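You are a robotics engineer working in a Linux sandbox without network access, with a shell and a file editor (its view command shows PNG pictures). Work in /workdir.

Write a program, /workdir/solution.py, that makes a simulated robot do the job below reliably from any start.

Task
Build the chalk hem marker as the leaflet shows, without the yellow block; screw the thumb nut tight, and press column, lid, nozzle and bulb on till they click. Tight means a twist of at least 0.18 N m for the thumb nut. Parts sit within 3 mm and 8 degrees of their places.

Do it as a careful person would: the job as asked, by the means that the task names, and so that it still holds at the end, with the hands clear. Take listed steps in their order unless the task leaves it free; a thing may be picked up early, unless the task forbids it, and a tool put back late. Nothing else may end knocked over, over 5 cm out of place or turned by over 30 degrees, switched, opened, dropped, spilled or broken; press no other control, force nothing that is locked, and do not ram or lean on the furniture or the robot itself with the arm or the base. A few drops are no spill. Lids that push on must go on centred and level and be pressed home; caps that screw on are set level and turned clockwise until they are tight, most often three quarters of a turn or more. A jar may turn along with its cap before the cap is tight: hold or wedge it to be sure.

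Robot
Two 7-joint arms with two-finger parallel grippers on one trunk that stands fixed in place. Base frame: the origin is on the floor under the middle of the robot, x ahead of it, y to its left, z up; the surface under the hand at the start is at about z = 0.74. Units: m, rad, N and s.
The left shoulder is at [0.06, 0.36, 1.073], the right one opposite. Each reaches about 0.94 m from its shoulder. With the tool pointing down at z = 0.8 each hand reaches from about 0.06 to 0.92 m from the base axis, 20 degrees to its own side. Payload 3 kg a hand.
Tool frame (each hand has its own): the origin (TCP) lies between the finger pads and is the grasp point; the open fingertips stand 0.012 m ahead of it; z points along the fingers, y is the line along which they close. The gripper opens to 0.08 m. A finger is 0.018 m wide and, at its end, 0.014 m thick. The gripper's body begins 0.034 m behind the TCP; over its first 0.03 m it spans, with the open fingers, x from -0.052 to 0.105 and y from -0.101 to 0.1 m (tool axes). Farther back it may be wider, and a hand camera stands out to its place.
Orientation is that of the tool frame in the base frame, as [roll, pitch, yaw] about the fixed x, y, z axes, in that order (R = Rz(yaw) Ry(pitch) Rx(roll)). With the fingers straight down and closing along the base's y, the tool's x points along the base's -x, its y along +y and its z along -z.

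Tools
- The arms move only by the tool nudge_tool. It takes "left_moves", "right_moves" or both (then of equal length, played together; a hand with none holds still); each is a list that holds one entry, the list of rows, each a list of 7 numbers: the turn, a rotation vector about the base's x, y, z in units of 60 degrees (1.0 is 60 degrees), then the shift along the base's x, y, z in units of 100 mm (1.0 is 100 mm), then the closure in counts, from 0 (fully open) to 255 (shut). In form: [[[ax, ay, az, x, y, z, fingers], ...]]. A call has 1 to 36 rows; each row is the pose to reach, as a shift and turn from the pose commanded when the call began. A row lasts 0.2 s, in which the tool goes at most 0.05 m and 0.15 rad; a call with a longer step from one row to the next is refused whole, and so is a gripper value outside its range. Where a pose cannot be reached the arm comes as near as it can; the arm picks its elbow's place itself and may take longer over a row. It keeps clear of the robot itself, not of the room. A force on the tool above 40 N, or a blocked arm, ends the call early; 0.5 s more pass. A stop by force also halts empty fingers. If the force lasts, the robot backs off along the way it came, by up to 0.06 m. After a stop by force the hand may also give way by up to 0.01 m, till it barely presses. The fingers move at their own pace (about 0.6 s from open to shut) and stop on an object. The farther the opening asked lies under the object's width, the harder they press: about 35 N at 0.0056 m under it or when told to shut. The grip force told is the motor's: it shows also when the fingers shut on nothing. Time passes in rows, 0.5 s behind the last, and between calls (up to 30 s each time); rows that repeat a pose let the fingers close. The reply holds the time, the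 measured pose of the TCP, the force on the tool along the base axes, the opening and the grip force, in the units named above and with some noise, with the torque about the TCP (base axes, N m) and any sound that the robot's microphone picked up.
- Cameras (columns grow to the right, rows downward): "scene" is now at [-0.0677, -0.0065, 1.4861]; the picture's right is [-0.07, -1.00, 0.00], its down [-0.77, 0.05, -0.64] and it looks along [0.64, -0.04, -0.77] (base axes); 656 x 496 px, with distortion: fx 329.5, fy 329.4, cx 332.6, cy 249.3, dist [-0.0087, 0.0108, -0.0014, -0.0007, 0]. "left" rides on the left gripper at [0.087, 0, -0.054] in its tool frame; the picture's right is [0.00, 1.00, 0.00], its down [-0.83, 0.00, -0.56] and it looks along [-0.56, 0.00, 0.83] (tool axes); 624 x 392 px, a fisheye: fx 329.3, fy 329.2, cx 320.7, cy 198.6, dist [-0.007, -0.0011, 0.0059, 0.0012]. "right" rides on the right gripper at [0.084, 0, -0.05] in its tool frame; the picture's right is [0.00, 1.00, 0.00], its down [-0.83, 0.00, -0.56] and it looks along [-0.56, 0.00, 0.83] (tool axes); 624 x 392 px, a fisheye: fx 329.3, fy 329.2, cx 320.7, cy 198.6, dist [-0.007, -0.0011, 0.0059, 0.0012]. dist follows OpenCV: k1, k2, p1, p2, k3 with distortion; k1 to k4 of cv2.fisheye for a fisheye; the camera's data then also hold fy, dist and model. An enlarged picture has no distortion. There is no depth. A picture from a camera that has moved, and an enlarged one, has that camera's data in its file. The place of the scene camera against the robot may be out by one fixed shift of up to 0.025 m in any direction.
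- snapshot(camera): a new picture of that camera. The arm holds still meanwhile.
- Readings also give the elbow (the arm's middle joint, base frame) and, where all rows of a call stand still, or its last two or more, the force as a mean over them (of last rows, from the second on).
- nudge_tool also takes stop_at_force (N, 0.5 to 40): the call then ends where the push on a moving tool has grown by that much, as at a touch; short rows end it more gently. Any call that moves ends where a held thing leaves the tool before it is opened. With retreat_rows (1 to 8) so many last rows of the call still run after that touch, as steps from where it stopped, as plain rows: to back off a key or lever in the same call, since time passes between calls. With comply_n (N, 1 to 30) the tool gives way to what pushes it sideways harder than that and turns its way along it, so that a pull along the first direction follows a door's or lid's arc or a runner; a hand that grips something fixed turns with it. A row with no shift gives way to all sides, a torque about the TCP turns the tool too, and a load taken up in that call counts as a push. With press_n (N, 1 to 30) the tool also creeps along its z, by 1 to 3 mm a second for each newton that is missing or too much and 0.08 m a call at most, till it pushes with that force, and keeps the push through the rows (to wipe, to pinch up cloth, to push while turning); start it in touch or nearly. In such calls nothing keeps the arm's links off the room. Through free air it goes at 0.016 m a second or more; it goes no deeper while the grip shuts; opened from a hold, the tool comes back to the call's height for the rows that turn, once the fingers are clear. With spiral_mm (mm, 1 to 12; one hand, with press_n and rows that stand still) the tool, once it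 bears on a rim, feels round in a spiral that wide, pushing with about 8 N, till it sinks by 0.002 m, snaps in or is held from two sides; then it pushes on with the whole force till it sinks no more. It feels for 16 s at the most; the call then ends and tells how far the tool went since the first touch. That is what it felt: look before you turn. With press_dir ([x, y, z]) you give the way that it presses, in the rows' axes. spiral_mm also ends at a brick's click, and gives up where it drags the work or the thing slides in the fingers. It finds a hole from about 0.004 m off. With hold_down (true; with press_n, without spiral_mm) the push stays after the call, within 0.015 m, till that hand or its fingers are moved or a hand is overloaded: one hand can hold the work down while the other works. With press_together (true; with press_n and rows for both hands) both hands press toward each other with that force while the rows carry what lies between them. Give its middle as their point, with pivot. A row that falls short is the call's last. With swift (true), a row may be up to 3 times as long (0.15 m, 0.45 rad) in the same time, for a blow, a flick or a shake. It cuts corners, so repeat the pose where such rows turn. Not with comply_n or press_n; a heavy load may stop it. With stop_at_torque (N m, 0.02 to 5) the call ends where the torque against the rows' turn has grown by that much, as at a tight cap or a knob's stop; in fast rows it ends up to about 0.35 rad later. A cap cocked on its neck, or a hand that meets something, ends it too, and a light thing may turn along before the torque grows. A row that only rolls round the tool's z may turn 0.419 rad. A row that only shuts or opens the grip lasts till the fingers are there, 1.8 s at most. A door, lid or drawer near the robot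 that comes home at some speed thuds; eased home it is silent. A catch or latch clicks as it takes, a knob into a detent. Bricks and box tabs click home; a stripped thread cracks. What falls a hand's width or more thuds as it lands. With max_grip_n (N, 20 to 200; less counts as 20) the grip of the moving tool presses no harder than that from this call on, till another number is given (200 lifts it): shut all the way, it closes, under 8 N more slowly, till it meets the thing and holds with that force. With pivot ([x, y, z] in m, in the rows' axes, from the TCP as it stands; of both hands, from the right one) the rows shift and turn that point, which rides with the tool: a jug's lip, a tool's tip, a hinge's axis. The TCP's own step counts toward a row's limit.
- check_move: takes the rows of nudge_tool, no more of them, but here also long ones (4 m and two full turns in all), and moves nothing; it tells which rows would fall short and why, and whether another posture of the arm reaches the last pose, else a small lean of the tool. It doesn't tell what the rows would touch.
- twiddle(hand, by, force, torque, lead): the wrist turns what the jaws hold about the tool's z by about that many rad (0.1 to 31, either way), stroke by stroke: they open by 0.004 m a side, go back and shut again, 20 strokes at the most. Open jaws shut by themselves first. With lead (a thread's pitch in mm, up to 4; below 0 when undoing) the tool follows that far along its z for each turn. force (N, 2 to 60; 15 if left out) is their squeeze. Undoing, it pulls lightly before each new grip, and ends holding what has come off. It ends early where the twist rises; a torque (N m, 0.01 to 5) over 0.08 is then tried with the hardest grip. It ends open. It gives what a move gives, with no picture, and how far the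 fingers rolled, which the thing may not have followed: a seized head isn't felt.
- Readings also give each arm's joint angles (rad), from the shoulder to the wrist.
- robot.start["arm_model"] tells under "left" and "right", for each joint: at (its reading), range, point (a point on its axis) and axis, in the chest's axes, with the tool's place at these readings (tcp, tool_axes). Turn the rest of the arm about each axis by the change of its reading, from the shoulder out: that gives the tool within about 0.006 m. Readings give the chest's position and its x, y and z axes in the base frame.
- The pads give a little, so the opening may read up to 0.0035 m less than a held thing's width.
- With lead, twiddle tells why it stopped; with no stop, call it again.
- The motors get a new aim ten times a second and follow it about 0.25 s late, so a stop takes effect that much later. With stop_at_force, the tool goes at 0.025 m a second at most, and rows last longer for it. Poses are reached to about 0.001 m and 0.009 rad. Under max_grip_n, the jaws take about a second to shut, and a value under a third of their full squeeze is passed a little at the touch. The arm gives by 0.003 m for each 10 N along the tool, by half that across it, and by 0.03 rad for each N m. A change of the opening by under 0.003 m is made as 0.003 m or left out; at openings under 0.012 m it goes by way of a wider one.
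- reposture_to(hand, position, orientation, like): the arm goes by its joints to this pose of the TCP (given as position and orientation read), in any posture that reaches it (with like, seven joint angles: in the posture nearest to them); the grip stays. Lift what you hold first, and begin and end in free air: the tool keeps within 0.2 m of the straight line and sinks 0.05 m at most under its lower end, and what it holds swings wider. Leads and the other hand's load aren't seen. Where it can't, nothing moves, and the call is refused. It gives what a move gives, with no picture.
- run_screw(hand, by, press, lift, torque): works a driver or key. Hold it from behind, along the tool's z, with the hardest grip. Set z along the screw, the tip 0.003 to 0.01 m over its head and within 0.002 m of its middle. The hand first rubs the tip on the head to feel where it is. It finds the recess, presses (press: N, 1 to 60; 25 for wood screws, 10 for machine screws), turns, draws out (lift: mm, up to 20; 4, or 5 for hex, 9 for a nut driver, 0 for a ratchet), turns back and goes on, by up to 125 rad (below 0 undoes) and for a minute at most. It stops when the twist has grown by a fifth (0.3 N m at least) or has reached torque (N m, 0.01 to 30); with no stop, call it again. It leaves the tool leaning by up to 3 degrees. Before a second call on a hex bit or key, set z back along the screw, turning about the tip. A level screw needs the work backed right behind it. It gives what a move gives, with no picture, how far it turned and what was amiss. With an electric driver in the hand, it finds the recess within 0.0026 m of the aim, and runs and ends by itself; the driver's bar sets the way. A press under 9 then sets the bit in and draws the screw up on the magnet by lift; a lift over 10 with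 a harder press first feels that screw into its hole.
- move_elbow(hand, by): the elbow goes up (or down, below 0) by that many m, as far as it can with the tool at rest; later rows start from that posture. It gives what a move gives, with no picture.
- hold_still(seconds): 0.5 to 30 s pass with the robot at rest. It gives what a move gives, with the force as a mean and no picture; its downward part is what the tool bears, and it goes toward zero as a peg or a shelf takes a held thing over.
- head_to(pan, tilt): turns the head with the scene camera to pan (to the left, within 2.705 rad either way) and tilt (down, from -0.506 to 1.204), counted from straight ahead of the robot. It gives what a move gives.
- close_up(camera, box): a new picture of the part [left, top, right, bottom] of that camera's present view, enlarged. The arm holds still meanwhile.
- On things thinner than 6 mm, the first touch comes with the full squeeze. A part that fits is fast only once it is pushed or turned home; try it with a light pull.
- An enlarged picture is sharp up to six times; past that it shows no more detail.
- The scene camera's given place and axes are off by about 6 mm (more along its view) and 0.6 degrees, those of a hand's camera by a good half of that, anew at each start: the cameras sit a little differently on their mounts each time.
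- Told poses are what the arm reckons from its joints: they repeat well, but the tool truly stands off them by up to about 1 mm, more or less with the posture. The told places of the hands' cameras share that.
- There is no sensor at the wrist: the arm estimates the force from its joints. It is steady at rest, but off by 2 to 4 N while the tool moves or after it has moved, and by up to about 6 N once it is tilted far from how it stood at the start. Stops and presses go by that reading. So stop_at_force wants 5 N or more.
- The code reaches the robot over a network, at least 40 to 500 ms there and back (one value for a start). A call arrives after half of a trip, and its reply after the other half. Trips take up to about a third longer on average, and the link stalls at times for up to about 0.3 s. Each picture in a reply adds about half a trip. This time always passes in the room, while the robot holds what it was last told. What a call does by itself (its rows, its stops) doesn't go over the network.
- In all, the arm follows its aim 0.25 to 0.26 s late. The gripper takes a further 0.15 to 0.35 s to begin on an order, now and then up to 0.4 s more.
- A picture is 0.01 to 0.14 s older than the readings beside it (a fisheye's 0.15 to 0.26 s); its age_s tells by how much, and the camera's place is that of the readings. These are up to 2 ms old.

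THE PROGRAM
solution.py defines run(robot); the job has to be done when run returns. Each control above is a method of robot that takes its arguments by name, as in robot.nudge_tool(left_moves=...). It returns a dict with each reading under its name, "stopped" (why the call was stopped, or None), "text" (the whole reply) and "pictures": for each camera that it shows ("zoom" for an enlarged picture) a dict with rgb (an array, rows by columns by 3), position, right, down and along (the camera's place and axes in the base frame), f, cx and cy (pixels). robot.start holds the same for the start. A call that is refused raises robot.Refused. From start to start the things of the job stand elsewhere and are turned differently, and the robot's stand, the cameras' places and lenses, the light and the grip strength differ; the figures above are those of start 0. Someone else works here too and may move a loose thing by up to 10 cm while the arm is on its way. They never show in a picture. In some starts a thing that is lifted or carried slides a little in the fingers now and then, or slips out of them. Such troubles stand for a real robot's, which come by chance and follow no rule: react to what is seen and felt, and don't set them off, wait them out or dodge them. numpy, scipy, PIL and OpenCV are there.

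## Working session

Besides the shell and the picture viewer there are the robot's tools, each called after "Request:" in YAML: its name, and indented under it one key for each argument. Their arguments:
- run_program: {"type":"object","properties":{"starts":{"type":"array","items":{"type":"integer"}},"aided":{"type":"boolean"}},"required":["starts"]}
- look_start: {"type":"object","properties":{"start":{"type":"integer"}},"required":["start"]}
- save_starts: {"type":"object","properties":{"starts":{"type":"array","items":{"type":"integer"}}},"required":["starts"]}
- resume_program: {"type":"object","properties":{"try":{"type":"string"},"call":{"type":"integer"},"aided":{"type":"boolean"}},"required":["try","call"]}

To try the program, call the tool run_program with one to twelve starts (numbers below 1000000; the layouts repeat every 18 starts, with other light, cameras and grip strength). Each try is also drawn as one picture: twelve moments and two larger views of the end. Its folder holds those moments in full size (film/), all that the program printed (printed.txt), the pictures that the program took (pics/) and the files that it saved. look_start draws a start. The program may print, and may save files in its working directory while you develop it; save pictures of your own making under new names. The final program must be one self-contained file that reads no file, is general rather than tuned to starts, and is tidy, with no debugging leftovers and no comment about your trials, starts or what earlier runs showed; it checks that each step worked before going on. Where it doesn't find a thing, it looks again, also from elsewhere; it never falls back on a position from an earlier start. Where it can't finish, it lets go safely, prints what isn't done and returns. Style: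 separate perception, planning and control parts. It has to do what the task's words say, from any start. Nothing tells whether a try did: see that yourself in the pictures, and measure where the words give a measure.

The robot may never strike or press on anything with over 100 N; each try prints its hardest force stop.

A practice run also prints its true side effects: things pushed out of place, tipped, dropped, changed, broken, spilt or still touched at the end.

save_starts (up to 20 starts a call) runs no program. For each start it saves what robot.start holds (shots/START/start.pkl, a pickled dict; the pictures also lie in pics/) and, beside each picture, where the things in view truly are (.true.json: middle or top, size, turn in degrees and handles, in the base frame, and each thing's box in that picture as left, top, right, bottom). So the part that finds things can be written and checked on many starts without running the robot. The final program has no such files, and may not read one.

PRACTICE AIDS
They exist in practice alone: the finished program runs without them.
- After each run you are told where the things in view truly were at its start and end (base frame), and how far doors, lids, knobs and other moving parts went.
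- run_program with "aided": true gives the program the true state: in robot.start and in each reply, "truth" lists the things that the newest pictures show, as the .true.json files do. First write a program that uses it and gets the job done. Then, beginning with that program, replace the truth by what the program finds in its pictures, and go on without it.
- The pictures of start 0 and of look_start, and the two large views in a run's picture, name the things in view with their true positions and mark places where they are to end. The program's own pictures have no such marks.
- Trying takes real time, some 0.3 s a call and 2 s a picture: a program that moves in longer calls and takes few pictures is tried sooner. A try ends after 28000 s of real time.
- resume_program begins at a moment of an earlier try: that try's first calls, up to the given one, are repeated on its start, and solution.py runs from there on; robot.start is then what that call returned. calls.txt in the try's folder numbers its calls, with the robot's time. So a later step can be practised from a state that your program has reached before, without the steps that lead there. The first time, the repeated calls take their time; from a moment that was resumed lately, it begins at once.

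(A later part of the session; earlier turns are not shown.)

```bash
cd /workdir && cat src/25_parts.py src/27_world.py src/28_steps.py
```

```text
def resampled(polygon, pieces):
    """The polygon with each side cut into so many pieces, to loft it to a round outline."""
    ends = np.roll(polygon, -1, 0)
    return np.array([a + (b - a) * k / pieces for a, b in zip(polygon, ends) for k in range(pieces)])


def square_tube(half, height, colour, bore=7.45, fillet=0.6):
    return lathe([(half, 0), (half, height), (bore, height), (bore, 0)], colour, oblong,
                 fillet=fillet, hollow=True)


def square_peg(half, chamfer, bottom, top, at):
    return lathe([(half, bottom), (half, top - chamfer), (half - chamfer, top)], "any", oblong, at=at)


# Each shape has its origin in the middle of its underside and stands as it does in the marker.
BASE_HALF, BASE_TOP = np.array([0.08, 0.055]), 13.4
BASE_PEG, CUP, NOZZLE_PEG, BULB_PEG = (48, 12), (-44, 0), (-44, -40), (-90, 0)
PLATE = [(-14, 16), (-29, 23), (-98, 17), (-104, 12), (-104, -14), (-55, -50), (-29, -50), (-14, -16)]
FAN = [(4.7, -9), (-4.7, -9), (-12, -33), (-12, -36), (12, -36), (12, -33)]
BULB = [(8.8, 0), (8.8, 12), (7.8, 12.01), (9.5, 14), (12.45, 18), (15.6, 23), (17.8, 28), (18.85, 33),
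        (18.9, 38), (18.1, 43), (16.45, 47), (13.5, 51), (9.15, 54), (3, 55.9)]
SHAPES = {
    "base": Shape(prism(oblong(80, 55, 14), 2.5, 13.4, "green", fillet=1),
                  prism(oblong(65, 40), 0, 2.5, "any"),
                  square_peg(7, 1.6, 13.4, 28, BASE_PEG), spacing=4 * MM),
    "column": Shape(prism(oblong(14), 0, 18, "any"),
                    lathe([(7, 18), (7, 108), (5, 110)], "cream", oblong),
                    lathe([(2.95, 110), (2.95, 124), (2, 125)], "any")),
    "blue block": Shape(square_tube(13, 28, "blue")),
    "red block": Shape(square_tube(13, 14, "red")),
    "yellow block": Shape(square_tube(13, 20, "brass")),
    "carriage": Shape(square_tube(14, 30, "green", fillet=0.8),
                      prism(PLATE, 0, 5, "green", fillet=1),
                      lathe([(19.3, 5), (19.3, 15), (17.3, 15), (16.6, 14), (16.6, 5)], "green", at=CUP, hollow=True),
                      square_peg(4, 1, 5, 15, NOZZLE_PEG),
                      lathe([(3.7, 5), (3.7, 13.5), (2.7, 15)], "brass", at=BULB_PEG)),
    "sleeve": Shape(square_tube(12, 22, "black")),
    "nut": Shape(loft([(resampled(disc(15, 12), 3), 0), (resampled(disc(15, 12), 3), 11),
                       (disc(3.3, 36), 11), (disc(3.3, 36), 0)], "brass", hollow=True)),
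    "jar": Shape(lathe([(16, 0), (16, 12), (16, 26), (16, 33), (13.5, 33), (13.5, 40.2), (12.7, 41),
                        (10.7, 41), (10.7, 24)], ["white", "blue"] + ["white"] * 6)),
    "sieve": Shape(lathe([(9.8, 0), (9.8, 12), (8.75, 12), (8.75, 9.5)], "brass")),
    "lid": Shape(lathe([(17.2, 0), (17.2, 14), (16.2, 15), (4.15, 15), (3.35, 14), (3.35, 8), (14, 8), (14, 0)],
                       "black", hollow=True)),
    "nozzle": Shape(loft([(resampled(oblong(9), 6), 0), (resampled(oblong(9), 6), 49),
                          (np.roll(disc(4.1, 24), -3, 0), 49), (np.roll(disc(3.3, 24), -3, 0), 48),
                          (np.roll(disc(3.3, 24), -3, 0), 40)], "cream"),
                    prism(FAN, 0, 6, "cream", fillet=1)),
    "pipe": Shape(prism(oblong(6, 27), 8, 20, "brass", fillet=2),
                  *[lathe([(1.5, 0), (2.7, 1.5), (2.7, 8)], "brass", at=(0, y)) for y in (-20, 20)]),
    "bulb": Shape(lathe(BULB, ["black"] * 2 + ["red"] * 11)),
}

FINGER = Shape(prism([(9, 0), (9, 14), (-9, 14), (-9, 0)], -6.5, 10, "black"),
               loft([([(10.5, 14), (10.5, 26), (-10.5, 26), (-10.5, 14)], -34),
                     ([(10.3, 16), (10.3, 26), (-10.3, 26), (-10.3, 16)], -22),
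                     ([(9, 8), (9, 16), (-9, 16), (-9, 8)], -6.5)], "any"))
OPEN_PADS = Shape(*[loft([(side * (oblong(8.8, thick / 2) + (0, 40.2 + thick / 2)), z)
                          for thick, z in ((8.55, -6.1), (9.8, 8.9))], "black") for side in (1, -1)])
PALM = Shape(prism(oblong(21, 102), -100, -33, "any"), spacing=20 * MM)


def finger_poses(gap):
    return [frame(side * gap / 2 * Y, np.diag([side, side, 1.0])) for side in (1, -1)]


def hand_bodies(tool, gap):
    """The parts of a hand that its own camera sees."""
    return [(FINGER, tool @ pose) for pose in finger_poses(gap)] + [(PALM, tool)]


# The work board: origin in the middle of its top, x across it (away from the robot), y along it.
BOARD_HALF = np.array([0.16, 0.40])
BOARD_THICKNESS = 0.009
BOARD_TOP = 0.749
BOARD = Shape(prism(oblong(*BOARD_HALF / MM), -0.2, 0, "grey"), spacing=50 * MM)
BOARD_RIM = np.c_[resampled(oblong(*BOARD_HALF), 200), np.zeros(800)]
SHAPES["rests"] = Shape(prism(oblong(32, 14), 0, 12, "wood", at=(90, -270)),
                        lathe([(3.5, 0), (3.5, 9)], "wood", at=(92, -160)))

# The leaflet leans back on its stand: origin on the table under its lower edge, x away from the robot.
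LEAFLET_SHEET = frame(rotation=turn(30 * DEG * Y))
LEAFLET_COLUMNS = np.linspace(-201.5, 201.5, 6) * MM      # the lines between its panels, on the sheet
LEAFLET_ROWS = np.linspace(12, 274, 4) * MM
SHAPES["leaflet"] = Shape(loft([(oblong(96, 210) + (96, 0), 0), (oblong(3, 210) + (156, 0), 265)], "any"),
                          spacing=7 * MM)


class World:
    """What is known of the table: the board's pose, and the poses of the things that were found."""

    def __init__(self, board):
        self.board = board
        self.poses = {"rests": board}

    def bodies(self, without=()):
        return [(SHAPES[name], pose) for name, pose in self.poses.items() if name not in without]

    def screens(self, without=()):
        """All that can hide something from a camera."""
        return self.bodies(without) + [(BOARD, shifted(self.board, -MM * Z))]

    def middle(self, name):
        return carry(self.poses[name], SHAPES[name].middle)

    def off_board(self, points):
        """How far points lie outside the board's outline (below 0: inside)."""
        return (np.abs(carry(inverse(self.board), points)[..., :2]) - BOARD_HALF).max(-1)

    def floor(self, points):
        """Height of the board, or of the table beside it, under points."""
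        return self.board[2, 3] - BOARD_THICKNESS * (self.off_board(points) > 0)

    def over_ground(self, points):
        """Distance of points from the table, the board and the base plate (below 0: inside)."""
        slabs = [(self.board, BOARD_HALF)]
        if "base" in self.poses:
            slabs.append((shifted(self.poses["base"], BASE_TOP * MM * Z), BASE_HALF))
        distance = points[..., 2] - (self.board[2, 3] - BOARD_THICKNESS)
        for top, half in slabs:
            local = carry(inverse(top), points)
            beside, above = (np.abs(local[..., :2]) - half).max(-1), local[..., 2]
            outside = np.hypot(np.maximum(beside, 0), np.maximum(above, 0))
            distance = np.minimum(distance, outside + np.minimum(np.maximum(beside, above), 0))
        return distance

    def rested(self, shape, pose):
        """The pose raised or lowered till the shape just touches the board or the table."""
        points = carry(pose, shape.probes)
        return shifted(pose, (self.floor(points) - points[:, 2]).max() * Z)

    def without(self, names):
        """A copy that knows nothing of these things."""
        world = World(self.board)
        world.poses = {name: pose for name, pose in self.poses.items() if name not in names}
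        return world

    def move(self, motion):
        self.board = motion @ self.board
        self.poses = {name: motion @ pose for name, pose in self.poses.items()}


ROUND = 24      # the symmetry that stands for a round thing


@dataclass
class Pinch:
    """Where the pads may take a part: across its x or y, on a stretch of its height (all in mm)."""
    across: str
    width: float
    low: float
    high: float


@dataclass
class Step:
    """One step of the leaflet (lengths in mm)."""
    name: str
    on: str                 # the part that takes it
    place: tuple            # its origin in that part's frame
    entry: float            # how far over its place it first meets what guides it
    symmetry: int           # how many turns about its axis leave it alike
    pinches: list
    drop: float = 0         # how far it may slide down its guide once it is let go
    fixing: str = "rests"   # or "clicks", or "screws"
    righting: float = 20    # let go with this lean (degrees), it settles on its foot


def all_round(width, low, high):
    return [Pinch("x", width, low, high), Pinch("y", width, low, high)]


STEPS = [
    Step("column", "base", (*BASE_PEG, 13.4), 15, 4, [Pinch("y", 14, 70, 107)], fixing="clicks", righting=0),
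    Step("blue block", "column", (0, 0, 18), 107, 4, [Pinch("y", 26, 0, 28)], drop=48),
    Step("red block", "column", (0, 0, 46), 79, 4, [Pinch("y", 26, 0, 14)], drop=34),
    Step("carriage", "column", (0, 0, 60), 65, 1, all_round(28, 12, 30), drop=4, righting=10),
    Step("sleeve", "column", (0, 0, 90), 35, 4, [Pinch("y", 24, 0, 22)]),
    Step("nut", "column", (0, 0, 112), 13, ROUND, [Pinch("y", 29.5, 0, 11)], fixing="screws", righting=30),
    Step("jar", "carriage", (*CUP, 5), 10, ROUND, [Pinch("y", 32, 12, 33)], righting=10),
    Step("sieve", "jar", (0, 0, 25), 17, ROUND, [Pinch("y", 19.6, 0, 13)], drop=13, righting=30),
    Step("lid", "jar", (0, 0, 34), 8, ROUND, [Pinch("y", 34.4, 0, 14)], fixing="clicks", righting=30),
    Step("nozzle", "carriage", (*NOZZLE_PEG, 5), 10, 1, all_round(18, 20, 49), fixing="clicks", righting=5),
    Step("pipe", "carriage", (-44, -20, 46), 8, 2, [Pinch("x", 12, 9, 19), Pinch("y", 54, 9, 19)], righting=0),
    Step("bulb", "carriage", (*BULB_PEG, 5), 10, ROUND, [Pinch("y", 38, 30, 41)], fixing="clicks", righting=0),
]
STEP_OF = {step.name: step for step in STEPS}
SYMMETRY = {"base": 1, "yellow block": 4, **{step.name: step.symmetry for step in STEPS}}
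TWO_WAY_UP = ("blue block", "red block", "yellow block", "sleeve", "nut")
MAIN_COLOUR = {name: COLOURS[np.bincount(SHAPES[name].point_colours)[1:].argmax() + 1] for name in SYMMETRY}
MAIN_COLOUR["jar"] = "blue"


def spins(symmetry):
    """The poses about z that leave a part of this symmetry alike."""
    return np.array([frame(rotation=turn(2 * np.pi * k / symmetry * Z)) for k in range(symmetry)])


def nearest_spin(pose, symmetry, like):
    """The same part, with its frame spun to agree best with another frame."""
    local = pose[:3, :3].T @ like[:3, :3]
    angle = np.arctan2(local[1, 0] - local[0, 1], local[0, 0] + local[1, 1])
    if symmetry != ROUND:
        angle = np.round(angle * symmetry / (2 * np.pi)) * 2 * np.pi / symmetry
    return pose @ frame(rotation=turn(angle * Z))


def seat_of(step, world):
    """Where a step's part belongs, going by the parts that take it."""
    seat = world.poses[step.on] @ frame(np.array(step.place) * MM)
    if step.name == "pipe":
        ends = [carry(world.poses[name], (0, 0, SHAPES[name].corners[:, 2].max())) for name in ("lid", "nozzle")]
        middle = np.mean(ends, 0)
        rotation = swing(seat[:3, 1], unit(ends[0] - ends[1])) @ seat[:3, :3]
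        return frame(middle - step.entry * MM * rotation[:, 2], rotation)
    return seat
```

```bash
cd /workdir && cat src/30_fit.py
```

```text
# =============================================================================
# Perception: pictures and edge fitting
# =============================================================================

def colour_likeness(rgb):
    """How much white-balanced pixels (board grey = 1) look like each of COLOURS, from 0 to 1."""
    hsv = cv2.cvtColor(np.ascontiguousarray(rgb, np.float32), cv2.COLOR_RGB2HSV)
    hue, sat, value = hsv[..., 0], hsv[..., 1], hsv[..., 2]

    def near(middle, width):
        return ramp(np.abs((hue - middle + 180) % 360 - 180), width + 8, width)

    lit = ramp(value, 0.08, 0.18)
    return np.stack([
        np.ones_like(hue),
        near(3, 12) * ramp(sat, 0.35, 0.5) * lit,
        near(215, 18) * ramp(sat, 0.18, 0.32) * lit,
        near(42, 9) * ramp(sat, 0.45, 0.6) * lit,
        near(150, 28) * ramp(sat, 0.1, 0.18) * lit,
        ramp(value, 0.7, 0.45) * np.maximum(ramp(sat, 0.45, 0.3), 1 - lit),
        near(38, 18) * ramp(sat, 0.05, 0.1) * ramp(sat, 0.45, 0.35) * ramp(value, 0.3, 0.5),
        ramp(sat, 0.25, 0.15) * ramp(value, 0.45, 0.8),
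        near(32, 6) * ramp(sat, 0.25, 0.35) * lit,
        ramp(sat, 0.14, 0.07) * ramp(value, 1.35, 1.15) * ramp(value, 0.4, 0.55)], -1)


class View:
    """An enlarged picture with its camera's pose, and the hand that it was taken from."""

    def __init__(self, picture, tool, mount, grey=(128, 128, 128), hand_bodies=()):
        self.f = picture["f"]
        self.centre = np.array([picture["cx"], picture["cy"]])
        self.image = cv2.GaussianBlur(picture["rgb"].astype(np.float32), (0, 0), 0.9)
        self.size = np.array(self.image.shape[1::-1])
        self.tool, self.mount = tool, mount
        self.grey = np.asarray(grey, np.float32)
        self.hand_bodies = list(hand_bodies)

    @property
    def camera(self):
        return self.tool @ self.mount

    def project(self, points):
        local = carry(inverse(self.camera), points)
        return self.f * local[..., :2] / np.maximum(local[..., 2:], 1e-3) + self.centre

    def rays(self, pixels):
        flat = (np.asarray(pixels, float) - self.centre) / self.f
        return np.concatenate([flat, np.ones_like(flat[..., :1])], -1) @ self.camera[:3, :3].T

    def at_height(self, pixels, z):
        rays, eye = self.rays(pixels), self.camera[:3, 3]
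        return eye + rays * (z - eye[2]) / np.minimum(rays[..., 2:], -1e-3)

    def inside(self, pixels, border=3):
        return np.all((pixels >= border) & (pixels < self.size - border), -1)

    def pixel_size(self, point):
        return max(carry(inverse(self.camera), point)[2], 1e-3) / self.f

    def sample(self, pixels):
        pixels = pixels.astype(np.float32)
        return cv2.remap(self.image, pixels[..., 0], pixels[..., 1], cv2.INTER_LINEAR,
                         borderMode=cv2.BORDER_REPLICATE)


def hidden(eye, points, bodies):
    """Which points the (shape, pose) bodies hide from the eye."""
    result = np.zeros(len(points), bool)
    for shape, pose in bodies:
        back = inverse(pose)
        origin = carry(back, eye)
        rays = (points - eye) @ pose[:3, :3]
        centre = shape.middle - origin
        along = np.clip(rays @ centre / np.sum(rays * rays, 1), 0, 1)
        near = np.linalg.norm(rays * along[:, None] - centre, axis=1) < shape.radius
        near = np.flatnonzero(near & ~result)
        if not len(near):
            continue
        corners = shape.triangles - origin
        depth = np.sum(corners[:, 0] * shape.normals, 1)
        front = depth < 0
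        corners, rays = corners[front], rays[near].astype(np.float32)
        hit = rays @ shape.normals[front].T.astype(np.float32) < depth[front]
        for k in range(3):
            hit &= rays @ np.cross(corners[:, k], corners[:, k - 1]).T.astype(np.float32) >= 0
        result[near] = hit.any(1)
    return result


def edge_points(shape, index, share, eye):
    """Where a shape's edges show from an eye in its frame, allowing for their fillets."""
    start, end = shape.edge_ends[index].transpose(1, 0, 2)
    sharp = start + share[:, None] * (end - start)
    first, second = shape.edge_normals[index].transpose(1, 0, 2)
    outward, tangent = unit(first + second), unit(end - start)
    across = unit(np.cross(tangent, eye - sharp))
    across *= np.where(np.sum(across * outward, 1) < 0, -1, 1)[:, None]
    rim = np.sum(first * (eye - sharp), 1) * np.sum(second * (eye - sharp), 1) < 0
    fillet = shape.edge_fillet[index, None]
    axis = sharp - outward * fillet / np.maximum(np.sum(outward * first, 1), 0.3)[:, None]
    return axis + fillet * np.where(rim[:, None], across, outward), sharp + 0.15 * MM * outward, across, rim


@dataclass
class Outline:
    """Points on the visible edges of a shape in one view."""
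    index: np.ndarray       # which edge of the shape
    share: np.ndarray       # how far along that edge
    points: np.ndarray      # in the shape's frame
    pixels: np.ndarray
    normals: np.ndarray     # in the picture; outward on a rim
    rim: np.ndarray         # the surface turns away here
    colours: np.ndarray     # of the faces that meet here
    length: float           # of all that shows, in pixels


def outline(shape, pose, view, others=(), count=260):
    """Samples the edges that a shape shows in a view, where neither it nor others hide them."""
    eye = carry(inverse(pose), view.camera[:3, 3])
    facing = np.einsum("efk,ek->ef", shape.edge_normals, eye - shape.edge_ends[:, 0]) > 0
    shows = np.where(facing.all(1), shape.edge_crease, facing.any(1) & shape.edge_convex)
    ends = view.project(carry(pose, shape.edge_ends))
    lengths = np.minimum(np.linalg.norm(ends[:, 1] - ends[:, 0], axis=1), 2000) * shows
    total = np.cumsum(lengths)
    count = int(np.clip(total[-1] / 2.5, 2, 1.6 * count))
    marks = (np.arange(count) + 0.5) / count * total[-1]
    index = np.minimum(np.searchsorted(total, marks), len(total) - 1)
    share = 1 - (total[index] - marks) / np.maximum(lengths[index], 1e-9)
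    points, lifted, across, rim = edge_points(shape, index, share, eye)
    pixels = view.project(carry(pose, points))
    tangents = unit(ends[index, 1] - ends[index, 0])
    normals = np.c_[tangents[:, 1], -tangents[:, 0]]
    out = view.project(carry(pose, points + 0.1 * MM * across)) - pixels
    normals *= np.where(np.sum(normals * out, 1) < 0, -1, 1)[:, None]
    keep = np.flatnonzero(view.inside(pixels))
    lifted = carry(pose, lifted + 0.3 * MM * unit(eye - lifted))[keep]
    keep = keep[~hidden(view.camera[:3, 3], lifted, [(shape, pose), *others, *view.hand_bodies])]
    return Outline(index[keep], share[keep], points[keep], pixels[keep], normals[keep], rim[keep],
                   shape.edge_colours[index[keep]], total[-1] * len(keep) / count)


def edge_candidates(view, line, reach, keep=4):
    """The picture's best edges within reach pixels across each outline point: offsets and weights."""
    step = max(1.0, reach / 14)
    offsets = np.arange(-int(reach / step) - 3, int(reach / step) + 4) * step
    along = np.c_[-line.normals[:, 1], line.normals[:, 0]]
    across = line.pixels[:, None] + offsets[:, None] * line.normals[:, None]
    profile = np.mean([view.sample(across + k * along[:, None]) for k in (-3, -1.5, 0, 1.5, 3)], 0)
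    slope = np.zeros(profile.shape[:2], np.float32)
    slope[:, 1:-1] = np.linalg.norm(profile[:, 2:] - profile[:, :-2], axis=2) / 2
    before, here, after = slope[:, 2:-4], slope[:, 3:-3], slope[:, 4:-2]
    peak = (here >= before) & (here > after) & view.inside(across[:, 3:-3], 1)
    fine = 0.5 * (before - after) / np.minimum(before - 2 * here + after, -1e-6)
    likeness = np.take_along_axis(colour_likeness(profile / view.grey), line.colours[:, None], 2).max(2)
    inner, outer = likeness[:, :-6], likeness[:, 6:]
    match = np.where(line.rim[:, None], inner * (1 - 0.3 * outer), 0.7 * np.maximum(inner, outer))
    strength = np.maximum(here - 1.0, 0)
    weights = peak * strength / (strength + 3.0) * (0.15 + 0.85 * match)
    best = np.argsort(-weights, 1)[:, :keep]
    places = offsets[3:-3] + np.clip(fine, -1, 1) * step
    return np.take_along_axis(places, best, 1), np.take_along_axis(weights, best, 1)


class Matches:
    """The picture edges near one shape's outline in one view, as terms of a least-squares fit."""

    def __init__(self, shape, pose, view, others, reach):
        self.view, self.reach = view, reach
        self.line = outline(shape, pose, view, others)
        self.count = len(self.line.points)
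        if self.count:
            self.offsets, self.weights = edge_candidates(view, self.line, reach)

    def residuals(self, pose, sigma):
        """Distances in pixels to the likeliest edges, their weights, and the gradient of each distance."""
        line, camera = self.line, self.view.camera
        points = carry(pose, line.points)
        local = carry(inverse(camera), points)
        moved = np.sum((self.view.project(points) - line.pixels) * line.normals, 1)
        errors = self.offsets - moved[:, None]
        weights = self.weights / (1 + (errors / sigma) ** 2) ** 2
        rows, best = np.arange(self.count), weights.argmax(1)
        slant = np.sum(line.normals * local[:, :2], 1) / local[:, 2]
        gradient = (np.c_[line.normals, -slant] * self.view.f / local[:, 2:]) @ camera[:3, :3].T
        return errors[rows, best], weights[rows, best], points, gradient

    def support(self, pose, tolerance):
        """For each outline point, how well a picture edge bears it out (0 to 1)."""
        _, weights, _, _ = self.residuals(pose, 2 * tolerance)
        return ramp(weights, 0.03, 0.3)


@dataclass
class Fit:
    pose: np.ndarray
    support: float = 0.0    # share of the outline that the pictures bear out
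    count: int = 0
    spread: np.ndarray = None   # covariance of shift and turn


def fit_pose(shape, pose, views, slack, others=(), reach=3 * MM, prior=None, axes=None, pivot=None):
    """Moves a shape till its edges lie on those of the pictures.

    slack holds the expected errors of the prior pose: three shifts of the pivot
    and three turns, along the given axes. reach is how far edges are sought.
    """
    prior = pose if prior is None else prior
    pivot = shape.middle if pivot is None else pivot
    scale = np.kron(np.eye(2), np.eye(3) if axes is None else axes.T) / np.asarray(slack)[:, None]
    stiffness = scale.T @ scale
    sizes = [view.pixel_size(carry(pose, pivot)) for view in views]
    floor = 3.0 * min(sizes)
    reaches = [reach]
    while reaches[-1] > floor:
        reaches.append(max(reaches[-1] * 0.45, floor))
    normal = stiffness
    for span in reaches + [floor]:
        sets = [Matches(shape, pose, view, others, max(span / size, 3.0)) for view, size in zip(views, sizes)]
        sets = [m for m in sets if m.count >= 8]
        for narrowing in (0.8, 0.6, 0.45, 0.35):
            middle = carry(pose, pivot)
            drift = np.r_[middle - carry(prior, pivot), turn_vector(pose[:3, :3] @ prior[:3, :3].T)]
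            normal, pull = stiffness.copy(), -stiffness @ drift
            for matches in sets:
                sigma = max(matches.reach * narrowing, 1.2)
                errors, weights, points, gradient = matches.residuals(pose, sigma)
                rows = np.c_[gradient, np.cross(points - middle, gradient)]
                weighted = rows.T * weights / (1.5 * sigma) ** 2
                normal += weighted @ rows
                pull += weighted @ errors
            step = np.linalg.solve(normal, pull)
            pose = shifted(turned(pose, turn(step[3:]), middle), step[:3])
    if not sets:
        return Fit(pose, spread=np.linalg.inv(normal))
    support = np.concatenate([m.support(pose, max(1.0, 0.15 * MM / m.view.pixel_size(middle))) for m in sets])
    return Fit(pose, float(support.mean()), len(support), np.linalg.inv(normal))
```

```bash
cd /workdir && cat src/35_find.py
```

```text
# =============================================================================
# Perception: finding things
# =============================================================================

def mosaic(views):
    """One View of all that the first one shows, with the detail of the others (same camera pose)."""
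    whole = copy.copy(views[0])
    scale = np.mean([view.f for view in views[1:]]) / whole.f
    whole.f, whole.centre, whole.size = whole.f * scale, whole.centre * scale, (whole.size * scale).astype(int)
    total, weights = 0, 0
    for k, view in enumerate(views):
        zoom = whole.f / view.f
        warp = np.c_[np.eye(2) * zoom, whole.centre - view.centre * zoom]
        inner = np.zeros(view.image.shape[:2], np.uint8)
        inner[2:-2, 2:-2] = 1
        weight = np.minimum(cv2.distanceTransform(inner, cv2.DIST_L1, 3), 20) * (1.0 if k else 1e-3) + (0 if k else 1e-6)
        weight = cv2.warpAffine(weight, warp, tuple(whole.size))[..., None] + 1e-9 * (k == 0)
        total = total + weight * cv2.warpAffine(view.image, warp, tuple(whole.size), borderMode=cv2.BORDER_REPLICATE)
        weights = weights + weight
    whole.image = (total / weights).astype(np.float32)
    return whole


def without_lines(view, width):
    """The view without light lines thinner than so many pixels, such as the board's grid."""
    plain = copy.copy(view)
    plain.image = cv2.morphologyEx(view.image, cv2.MORPH_OPEN, np.ones((width, width)))
    return plain


def find_board(view):
    """The work board: a grey oblong on the lighter table. Gives its Fit."""
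    cell = 0.005
    xs, ys = np.arange(0.1, 1.25, cell), np.arange(-0.85, 0.85, cell)
    grid = np.stack(np.broadcast_arrays(xs[:, None], ys, BOARD_TOP), -1)
    top = view.sample(view.project(grid))
    light = top.mean(2)
    table = np.median(top[light > np.percentile(light, 80)], 0)
    tint = top / table
    like = ramp(tint.mean(2), 0.9, 0.78) * ramp(tint.mean(2), 0.25, 0.4) * ramp(tint[..., 0] - tint[..., 2], 0.08, 0.03)
    offsets = np.stack(np.meshgrid(*[np.arange(-95, 96) * cell] * 2, indexing="ij"), -1)
    found = []
    for yaw in np.arange(-24, 25, 2) * DEG:
        beyond = (np.abs(offsets @ turn(yaw * Z)[:2, :2]) - BOARD_HALF).max(-1)
        kernel = np.where(np.abs(beyond) < 0.025, -np.sign(beyond), 0).astype(np.float32)
        response = cv2.filter2D(like.astype(np.float32), -1, kernel)
        best = np.unravel_index(response.argmax(), response.shape)
        found.append((response[best], yaw, best))
    _, yaw, best = max(found)
    pose = frame(grid[best], turn(yaw * Z))
    view.grey = board_grey(view, World(pose))
    view = without_lines(view, 7)
    slack = [0.02] * 3 + [0.6 * DEG, 0.6 * DEG, 3 * DEG]
    return max((fit_pose(BOARD, shifted(pose, rise * ray), [view], slack, reach=0.015, prior=pose)
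                for ray in [unit(view.camera[:3, 3] - pose[:3, 3])] for rise in (-0.025, 0, 0.025)),
               key=lambda fit: fit.support)


def board_grey(view, world):
    """The board's colour in a view, as a white balance for its camera."""
    spots = carry(world.board, [(x, y, 0) for x in np.linspace(-0.15, 0.15, 31) for y in np.linspace(-0.39, 0.39, 79)])
    pixels = view.project(spots)
    seen = view.inside(pixels) & ~hidden(view.camera[:3, 3], spots, world.bodies() + view.hand_bodies)
    return np.median(view.sample(pixels[seen][None])[0], 0) if seen.sum() > 30 else view.grey


def find_leaflet(view, world):
    """The leaflet's pose, by its print and then by the lines between its panels, and how well they show."""
    light = view.image.mean(2)
    ink = np.minimum(cv2.morphologyEx(light, cv2.MORPH_BLACKHAT, np.ones((9, 9))) / light.clip(20), 0.15) / 0.15

    def best_pose(around, xs, ys, yaws, blur, inked, blank):
        poses = around @ np.array([frame((x, y, 0), rotation) for rotation in turn(yaws[:, None] * DEG * Z)
                                   for x in xs for y in ys])
        probes = carry(LEAFLET_SHEET, inked + blank)
        pixels = view.project(probes @ poses[:, :3, :3].transpose(0, 2, 1) + poses[:, None, :3, 3]).astype(np.float32)
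        seen = cv2.remap(cv2.GaussianBlur(ink, (0, 0), blur), pixels[..., 0], pixels[..., 1], cv2.INTER_LINEAR)
        scores = seen[:, :len(inked)].mean(1) - seen[:, len(inked):].mean(1)
        return poses[scores.argmax()], scores.max()

    def lines(off):
        return [(0, y + off, z) for y in LEAFLET_COLUMNS for z in np.linspace(0.02, 0.27, 14)] \
            + [(0, y, z + off) for z in LEAFLET_ROWS for y in np.linspace(-0.195, 0.195, 22)]

    inside = [(0, y, z) for y in np.linspace(-0.2, 0.2, 16) for z in np.linspace(0.015, 0.29, 10)]
    around = [(0, y, z) for y in (-0.225, 0.225) for z in np.linspace(0.05, 0.29, 10)] \
        + [(0, y, 0.32) for y in np.linspace(-0.2, 0.2, 10)]
    pose, _ = best_pose(shifted(world.board, -BOARD_THICKNESS * Z), np.arange(0.15, 0.42, 0.01),
                        np.arange(-0.3, 0.3, 0.01), np.arange(-28, 29, 4), 6, inside, around)
    steps = np.arange(-30, 31, 2) * MM
    return best_pose(pose, steps, steps, np.arange(-8, 8.1, 0.7), 1.2, lines(0), lines(5 * MM) + lines(-5 * MM))


@functools.lru_cache(None)
def attitudes(name):
    """The rotations in which a part can rest on a level top, in steps of yaw; upright ones first."""
    shape, symmetry = SHAPES[name], SYMMETRY[name]
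    hull = ConvexHull(shape.corners)
    planes = hull.equations
    depth = -(planes[:, :3] @ shape.points.mean(0) + planes[:, 3])
    feet = shape.points.mean(0) + depth[:, None] * planes[:, :3]
    stable = np.flatnonzero((feet @ planes[:, :3].T + planes[:, 3]).max(1) < 1e-7)
    downs = [-Z]
    for down in planes[stable[np.argsort(depth[stable])], :3]:
        alike = spins(symmetry)[:, :3, :3] @ down
        if name in TWO_WAY_UP:
            alike = np.r_[alike, alike * (1, 1, -1)]
        if (alike @ np.array(downs).T).max() < np.cos(14 * DEG):
            downs.append(down)
    count = 4 * int(np.clip(shape.radius / (4 * MM), 5, 9))
    rotations = []
    for down in downs:
        lay = turn(np.pi * X) if down[2] > 0.999 else swing(down, -Z)
        yaws = np.arange(count) * 2 * np.pi / count
        if abs(down[2]) > 0.999:
            yaws = yaws[:max(count // symmetry, 1)]
        rotations += [turn(yaw * Z) @ lay for yaw in yaws]
    return rotations


@dataclass
class Sighting:
    name: str
    pose: np.ndarray
    score: float

    @property
    def middle(self):
        return carry(self.pose, SHAPES[self.name].middle)


def rate(name, pose, view, others=()):
    """How well a picture bears out a part at a pose, from 0 to 1: by its edges, and by its colours."""
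    shape = SHAPES[name]
    size = view.pixel_size(carry(pose, shape.middle))
    matches = Matches(shape, pose, view, others, max(3.0, 0.6 * MM / size))
    eye = view.camera[:3, 3]
    pick = np.flatnonzero((np.sum(shape.point_normals * unit(carry(inverse(pose), eye) - shape.points), 1) > 0.2)
                          & (shape.point_colours > 0))
    pick = pick[::len(pick) // 150 + 1]
    points = carry(pose, shape.points[pick] + 0.3 * MM * shape.point_normals[pick])
    pixels = view.project(points)
    seen = view.inside(pixels) & ~hidden(eye, points, [(shape, pose), *others, *view.hand_bodies])
    if matches.count < 15 or seen.sum() < 0.15 * len(pick):
        return 0.0
    likeness = colour_likeness(view.sample(pixels[seen][None]) / view.grey)[0]
    fill = likeness[np.arange(seen.sum()), shape.point_colours[pick[seen]]].mean()
    line = matches.line
    beside = line.pixels + line.normals * max(2.5, 1.5 * MM / size)
    beside_points = eye + view.rays(beside) * size * view.f * 1.5
    free = line.rim & ~hidden(eye, beside_points, [(shape, pose), *others, *view.hand_bodies])
    spill = 0.0
    if free.any():
        likeness = colour_likeness(view.sample(beside[free][None]) / view.grey)[0]
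        spill = likeness[:, COLOURS.index(MAIN_COLOUR[name])].mean() * (MAIN_COLOUR[name] != "cream")
    return float(matches.support(pose, max(1.0, 0.2 * MM / size)).mean() * np.sqrt(fill) * (1 - spill))


class Finder:
    """Looks for loose parts in one view: colour suggests places, templates poses, and fits decide."""

    CELL = 1.2 * MM     # the size of a pixel in the coarse search
    SLIDE = 14          # how many of them a template slides each way

    def __init__(self, view, world):
        self.view, self.world = view, world
        self.known = world.screens()
        middle = view.at_height(view.size / 2, world.board[2, 3])
        self.zoom = min(view.pixel_size(middle) / self.CELL, 1.0) if view.size.max() < 1000 else 0.65
        image = cv2.resize(view.image, None, fx=self.zoom, fy=self.zoom, interpolation=cv2.INTER_AREA)
        self.likeness = colour_likeness(image / view.grey)
        plain = cv2.morphologyEx(image, cv2.MORPH_OPEN, np.ones((3, 3))) / view.grey
        dx, dy = (cv2.Sobel(plain, -1, k, 1 - k, scale=0.125) for k in (1, 0))
        slopes = np.array([np.linalg.norm(dx * np.cos(a) + dy * np.sin(a), axis=2) for a in np.arange(8) * np.pi / 8])
        strongest = slopes.max(0)
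        edges = (slopes / (strongest + 1e-6)) ** 4 * strongest / (strongest + 0.04) * (strongest > 0.012)
        edges = np.array([cv2.GaussianBlur(channel, (0, 0), 0.9) for channel in edges])
        self.maps = np.concatenate([edges, self.likeness.transpose(2, 0, 1)])
        self.open = self._open_ground()
        self.busy = cv2.dilate(((strongest > 0.04) & self.open).astype(np.uint8), np.ones((7, 7)))

    def _open_ground(self):
        """The pixels that show the table and nothing that is known already."""
        mask = np.zeros(self.likeness.shape[:2], np.uint8)
        rows, columns = np.indices(mask.shape)
        ground = carry(inverse(self.world.board),
                       self.view.at_height(np.dstack([columns, rows]) / self.zoom, self.world.board[2, 3]))
        mask[(ground[..., 0] > -0.195) & (ground[..., 0] < 0.5) & (np.abs(ground[..., 1]) < 0.56)] = 1
        for shape, pose in self.world.bodies() + self.view.hand_bodies:
            corners = carry(pose, shape.triangles)
            ahead = (carry(inverse(self.view.camera), corners)[..., 2] > 0.01).all(1)
            for triangle in (self.view.project(corners[ahead]) * self.zoom).round().astype(np.int32):
                cv2.fillConvexPoly(mask, triangle, 0)
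        self.rim = cv2.dilate((np.abs(self.world.off_board(carry(self.world.board, ground)) - 0.002) < 0.006)
                              .astype(np.uint8), np.ones((3, 3))) > 0
        return cv2.erode(mask, np.ones((5, 5))) > 0

    def seeds(self, name, count):
        """Pixels about which the part's colour gathers."""
        shape, colour = SHAPES[name], COLOURS.index(MAIN_COLOUR[name])
        like = self.likeness[..., colour] * self.open
        if MAIN_COLOUR[name] == "cream":
            like = like * self.busy * ~self.rim
        like = cv2.morphologyEx(like, cv2.MORPH_OPEN, np.ones((3, 3)))
        spread = np.clip(0.4 * shape.radius / self.CELL, 4, 14)
        mass = cv2.GaussianBlur(like, (0, 0), spread)
        side = 2 * int(2.2 * spread) + 1
        peaks = np.argwhere((mass == cv2.dilate(mass, np.ones((side, side)))) & (mass > 0.1))
        peaks = peaks[np.argsort(-mass[tuple(peaks.T)])][:count]
        return peaks[:, ::-1] / self.zoom

    def guesses(self, name, pixel):
        """Resting poses that put the part's colour at a pixel; at the board's edge also tipped over it."""
        shape, world = SHAPES[name], self.world
        tinted = shape.points[shape.point_colours == COLOURS.index(MAIN_COLOUR[name])].mean(0)
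        for rotation in attitudes(name):
            height = (rotation @ tinted)[2] - (shape.corners @ rotation[2]).min()
            spot = self.view.at_height(pixel, world.board[2, 3] + height)
            tips = [np.eye(3)]
            if abs(world.off_board(spot)) < 0.7 * shape.radius + 5 * MM:
                local = carry(inverse(world.board), spot)[:2]
                axis = (np.abs(local) - BOARD_HALF).argmax()
                hinge = np.cross(Z, world.board[:3, axis] * np.sign(local[axis]))
                most = np.arcsin(min(BOARD_THICKNESS / shape.radius, 0.5))
                tips += [turn(angle * hinge) for angle in np.arange(most, 6 * DEG, -14 * DEG)]
            for tip in tips:
                yield frame(spot - tip @ rotation @ tinted, tip @ rotation)

    def grounded(self, name, pose):
        """The pose moved along the line of sight to where the part rests best, and how well it does."""
        ray = carry(pose, SHAPES[name].middle) - self.view.camera[:3, 3]
        lowest = carry(pose, SHAPES[name].corners)[:, 2].min() - self.world.board[2, 3]
        levels = np.r_[0, np.linspace(-BOARD_THICKNESS, 0, 4)[:-1], BASE_TOP * MM]
        poses = [shifted(pose, (level - lowest) * ray / min(ray[2], -0.02)) for level in levels]
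        poises = poise(name, poses, self.world)
        return poses[poises.argmax()], poises.max()

    def on_ray(self, pose, point, pixel):
        """The pose slid level till one of its points shows at a pixel."""
        now = carry(pose, point)
        return shifted(pose, self.view.at_height(pixel, now[2]) - now)

    def slid(self, name, pose, slide):
        """The best score of the part's template near a pose, and the pose where it has it."""
        shape, view = SHAPES[name], self.view
        line = outline(shape, pose, view, count=45)
        front = (shape.point_normals @ unit(carry(inverse(pose), view.camera[:3, 3])) > 0.2) & (shape.point_colours > 0)
        pick = np.flatnonzero(front)[::front.sum() // 30 + 1]
        if len(line.pixels) < 12:
            return 0.0, pose
        channels = np.r_[np.round(np.arctan2(line.normals[:, 1], line.normals[:, 0]) * 8 / np.pi).astype(int) % 8,
                         8 + shape.point_colours[pick]]
        pixels = np.r_[line.pixels, view.project(carry(pose, shape.points[pick]))]
        columns, rows = ((pixels + 0.5) * self.zoom - 0.5).round().astype(int).T
        shifts = np.arange(-slide, slide + 1)
        values = self.maps[channels[:, None, None], np.clip(rows[:, None] + shifts, 0, self.maps.shape[1] - 1)[..., None],
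                           np.clip(columns[:, None] + shifts, 0, self.maps.shape[2] - 1)[:, None]]
        weights = np.where(line.rim, 1.0, 0.5)
        scores = np.tensordot(weights / weights.sum(), values[:len(weights)], 1) * (0.2 + values[len(weights):].mean(0))
        row, column = np.unravel_index(scores.argmax(), scores.shape)
        pixel = view.project(carry(pose, shape.middle)) + shifts[[column, row]] / self.zoom
        return scores[row, column], self.on_ray(pose, shape.middle, pixel)

    def sighting(self, name, pixel):
        """The best Sighting of a part near a pixel."""
        shape, ranked = SHAPES[name], []
        slide = self.SLIDE + int(0.2 * shape.radius / self.CELL)
        for pose in self.guesses(name, pixel):
            score, pose = self.slid(name, pose, slide)
            ranked.append((score * usual(name, pose), pose))
        ranked = sorted(ranked, key=lambda entry: -entry[0])[:30]
        ranked = [(score, *self.grounded(name, pose)) for score, pose in ranked]
        ranked.sort(key=lambda entry: -entry[0] * entry[2])
        tried, found = [], []
        for score, pose, _ in ranked:
            if len(tried) == 6 or (tried and score < 0.6 * ranked[0][0]):
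                break
            if sum(angle_between(pose[:3, 2], other[:3, 2]) < 35 * DEG for other in tried) < (3 if found else 1):
                tried.append(pose)
                pose = fit_resting(name, pose, [self.view], self.world)
                score = rate(name, pose, self.view, self.known) * usual(name, pose) * poise(name, [pose], self.world)[0]
                found.append((score * outline(shape, pose, self.view, self.known).length ** 0.2, Sighting(name, pose, score)))
        return max(found, key=lambda entry: entry[0])[1]

    def search(self, names):
        """The best Sightings of the parts, no two in one place."""
        found = []
        for name in names:
            rivals = sum(MAIN_COLOUR[name] == MAIN_COLOUR[other] for other in SYMMETRY if other not in self.world.poses)
            found += [self.sighting(name, pixel) for pixel in self.seeds(name, rivals + 2)]
        ALL.extend(found)
        chosen = {}
        for sighting in sorted(found, key=lambda s: -s.score):
            if sighting.name not in chosen and sighting.score > SIGHTED and not any(
                    overlap(sighting, other) for other in chosen.values()):
                chosen[sighting.name] = sighting
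        return chosen


SIGHTED = 0.35
ALL = []


def find_parts(view, world, names):
    """Adds those of the parts that a view shows to the world: the large ones first, as they hide others."""
    sightings = {}
    large = [[name] for name in ("base", "column", "carriage") if name in names]
    for group in large + [[name for name in names if [name] not in large]]:
        for name, sighting in (Finder(view, world).search(group) if group else {}).items():
            world.poses[name], sightings[name] = sighting.pose, sighting
    return sightings


def overlap(first, second):
    """Whether two Sightings claim the same room."""
    a, b = (carry(s.pose, SHAPES[s.name].points[::3]) for s in (first, second))
    return max(np.mean(cKDTree(p).query(q)[0] < 4 * MM) for p, q in ((a, b), (b, a))) > 0.25


def usual(name, pose):
    """A little less than 1 for a pose in which such a part is seldom found."""
    if name in ("nozzle", "bulb"):
        return 1.0 if abs(pose[2, 2]) < 0.5 or pose[2, 2] > 0.97 else 0.85
    return 1.0 if pose[2, 2] > 0.75 else 0.85


def poise(name, poses, world):
    """How well a part would rest at each pose, from 0.4 to 1: on the ground, and with its weight held."""
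    shape, poses = SHAPES[name], np.array(poses)
    points = shape.probes @ poses[:, :3, :3].transpose(0, 2, 1)
    distances = world.over_ground(points + poses[:, None, :3, 3])
    gaps = distances.min(1)
    touching = distances < np.maximum(gaps, 0)[:, None] + 1.5 * MM
    arms = (points - (poses[:, :3, :3] @ shape.points.mean(0))[:, None])[..., :2] @ disc(1, 8).T
    overhang = -np.where(touching[..., None], arms, -1).max(1).min(1)
    return (1 - 0.4 * ramp(np.abs(gaps), 1 * MM, 6 * MM)) * (1 - 0.3 * ramp(overhang, 1.5 * MM, 6 * MM))


def fit_resting(name, pose, views, world, reach=3 * MM):
    """Fits a loose part near a pose; away from the board's edge it keeps close to that pose's lean."""
    shape = SHAPES[name]
    at_edge = abs(world.off_board(carry(pose, shape.middle))) < shape.radius
    tip = 8 * DEG if at_edge else 2 * DEG
    slack = [5 * MM, 5 * MM, 1.5 * MM if at_edge else 0.8 * MM, tip, tip, 12 * DEG]
    return fit_pose(shape, pose, views, slack, world.screens([name]), reach).pose
```

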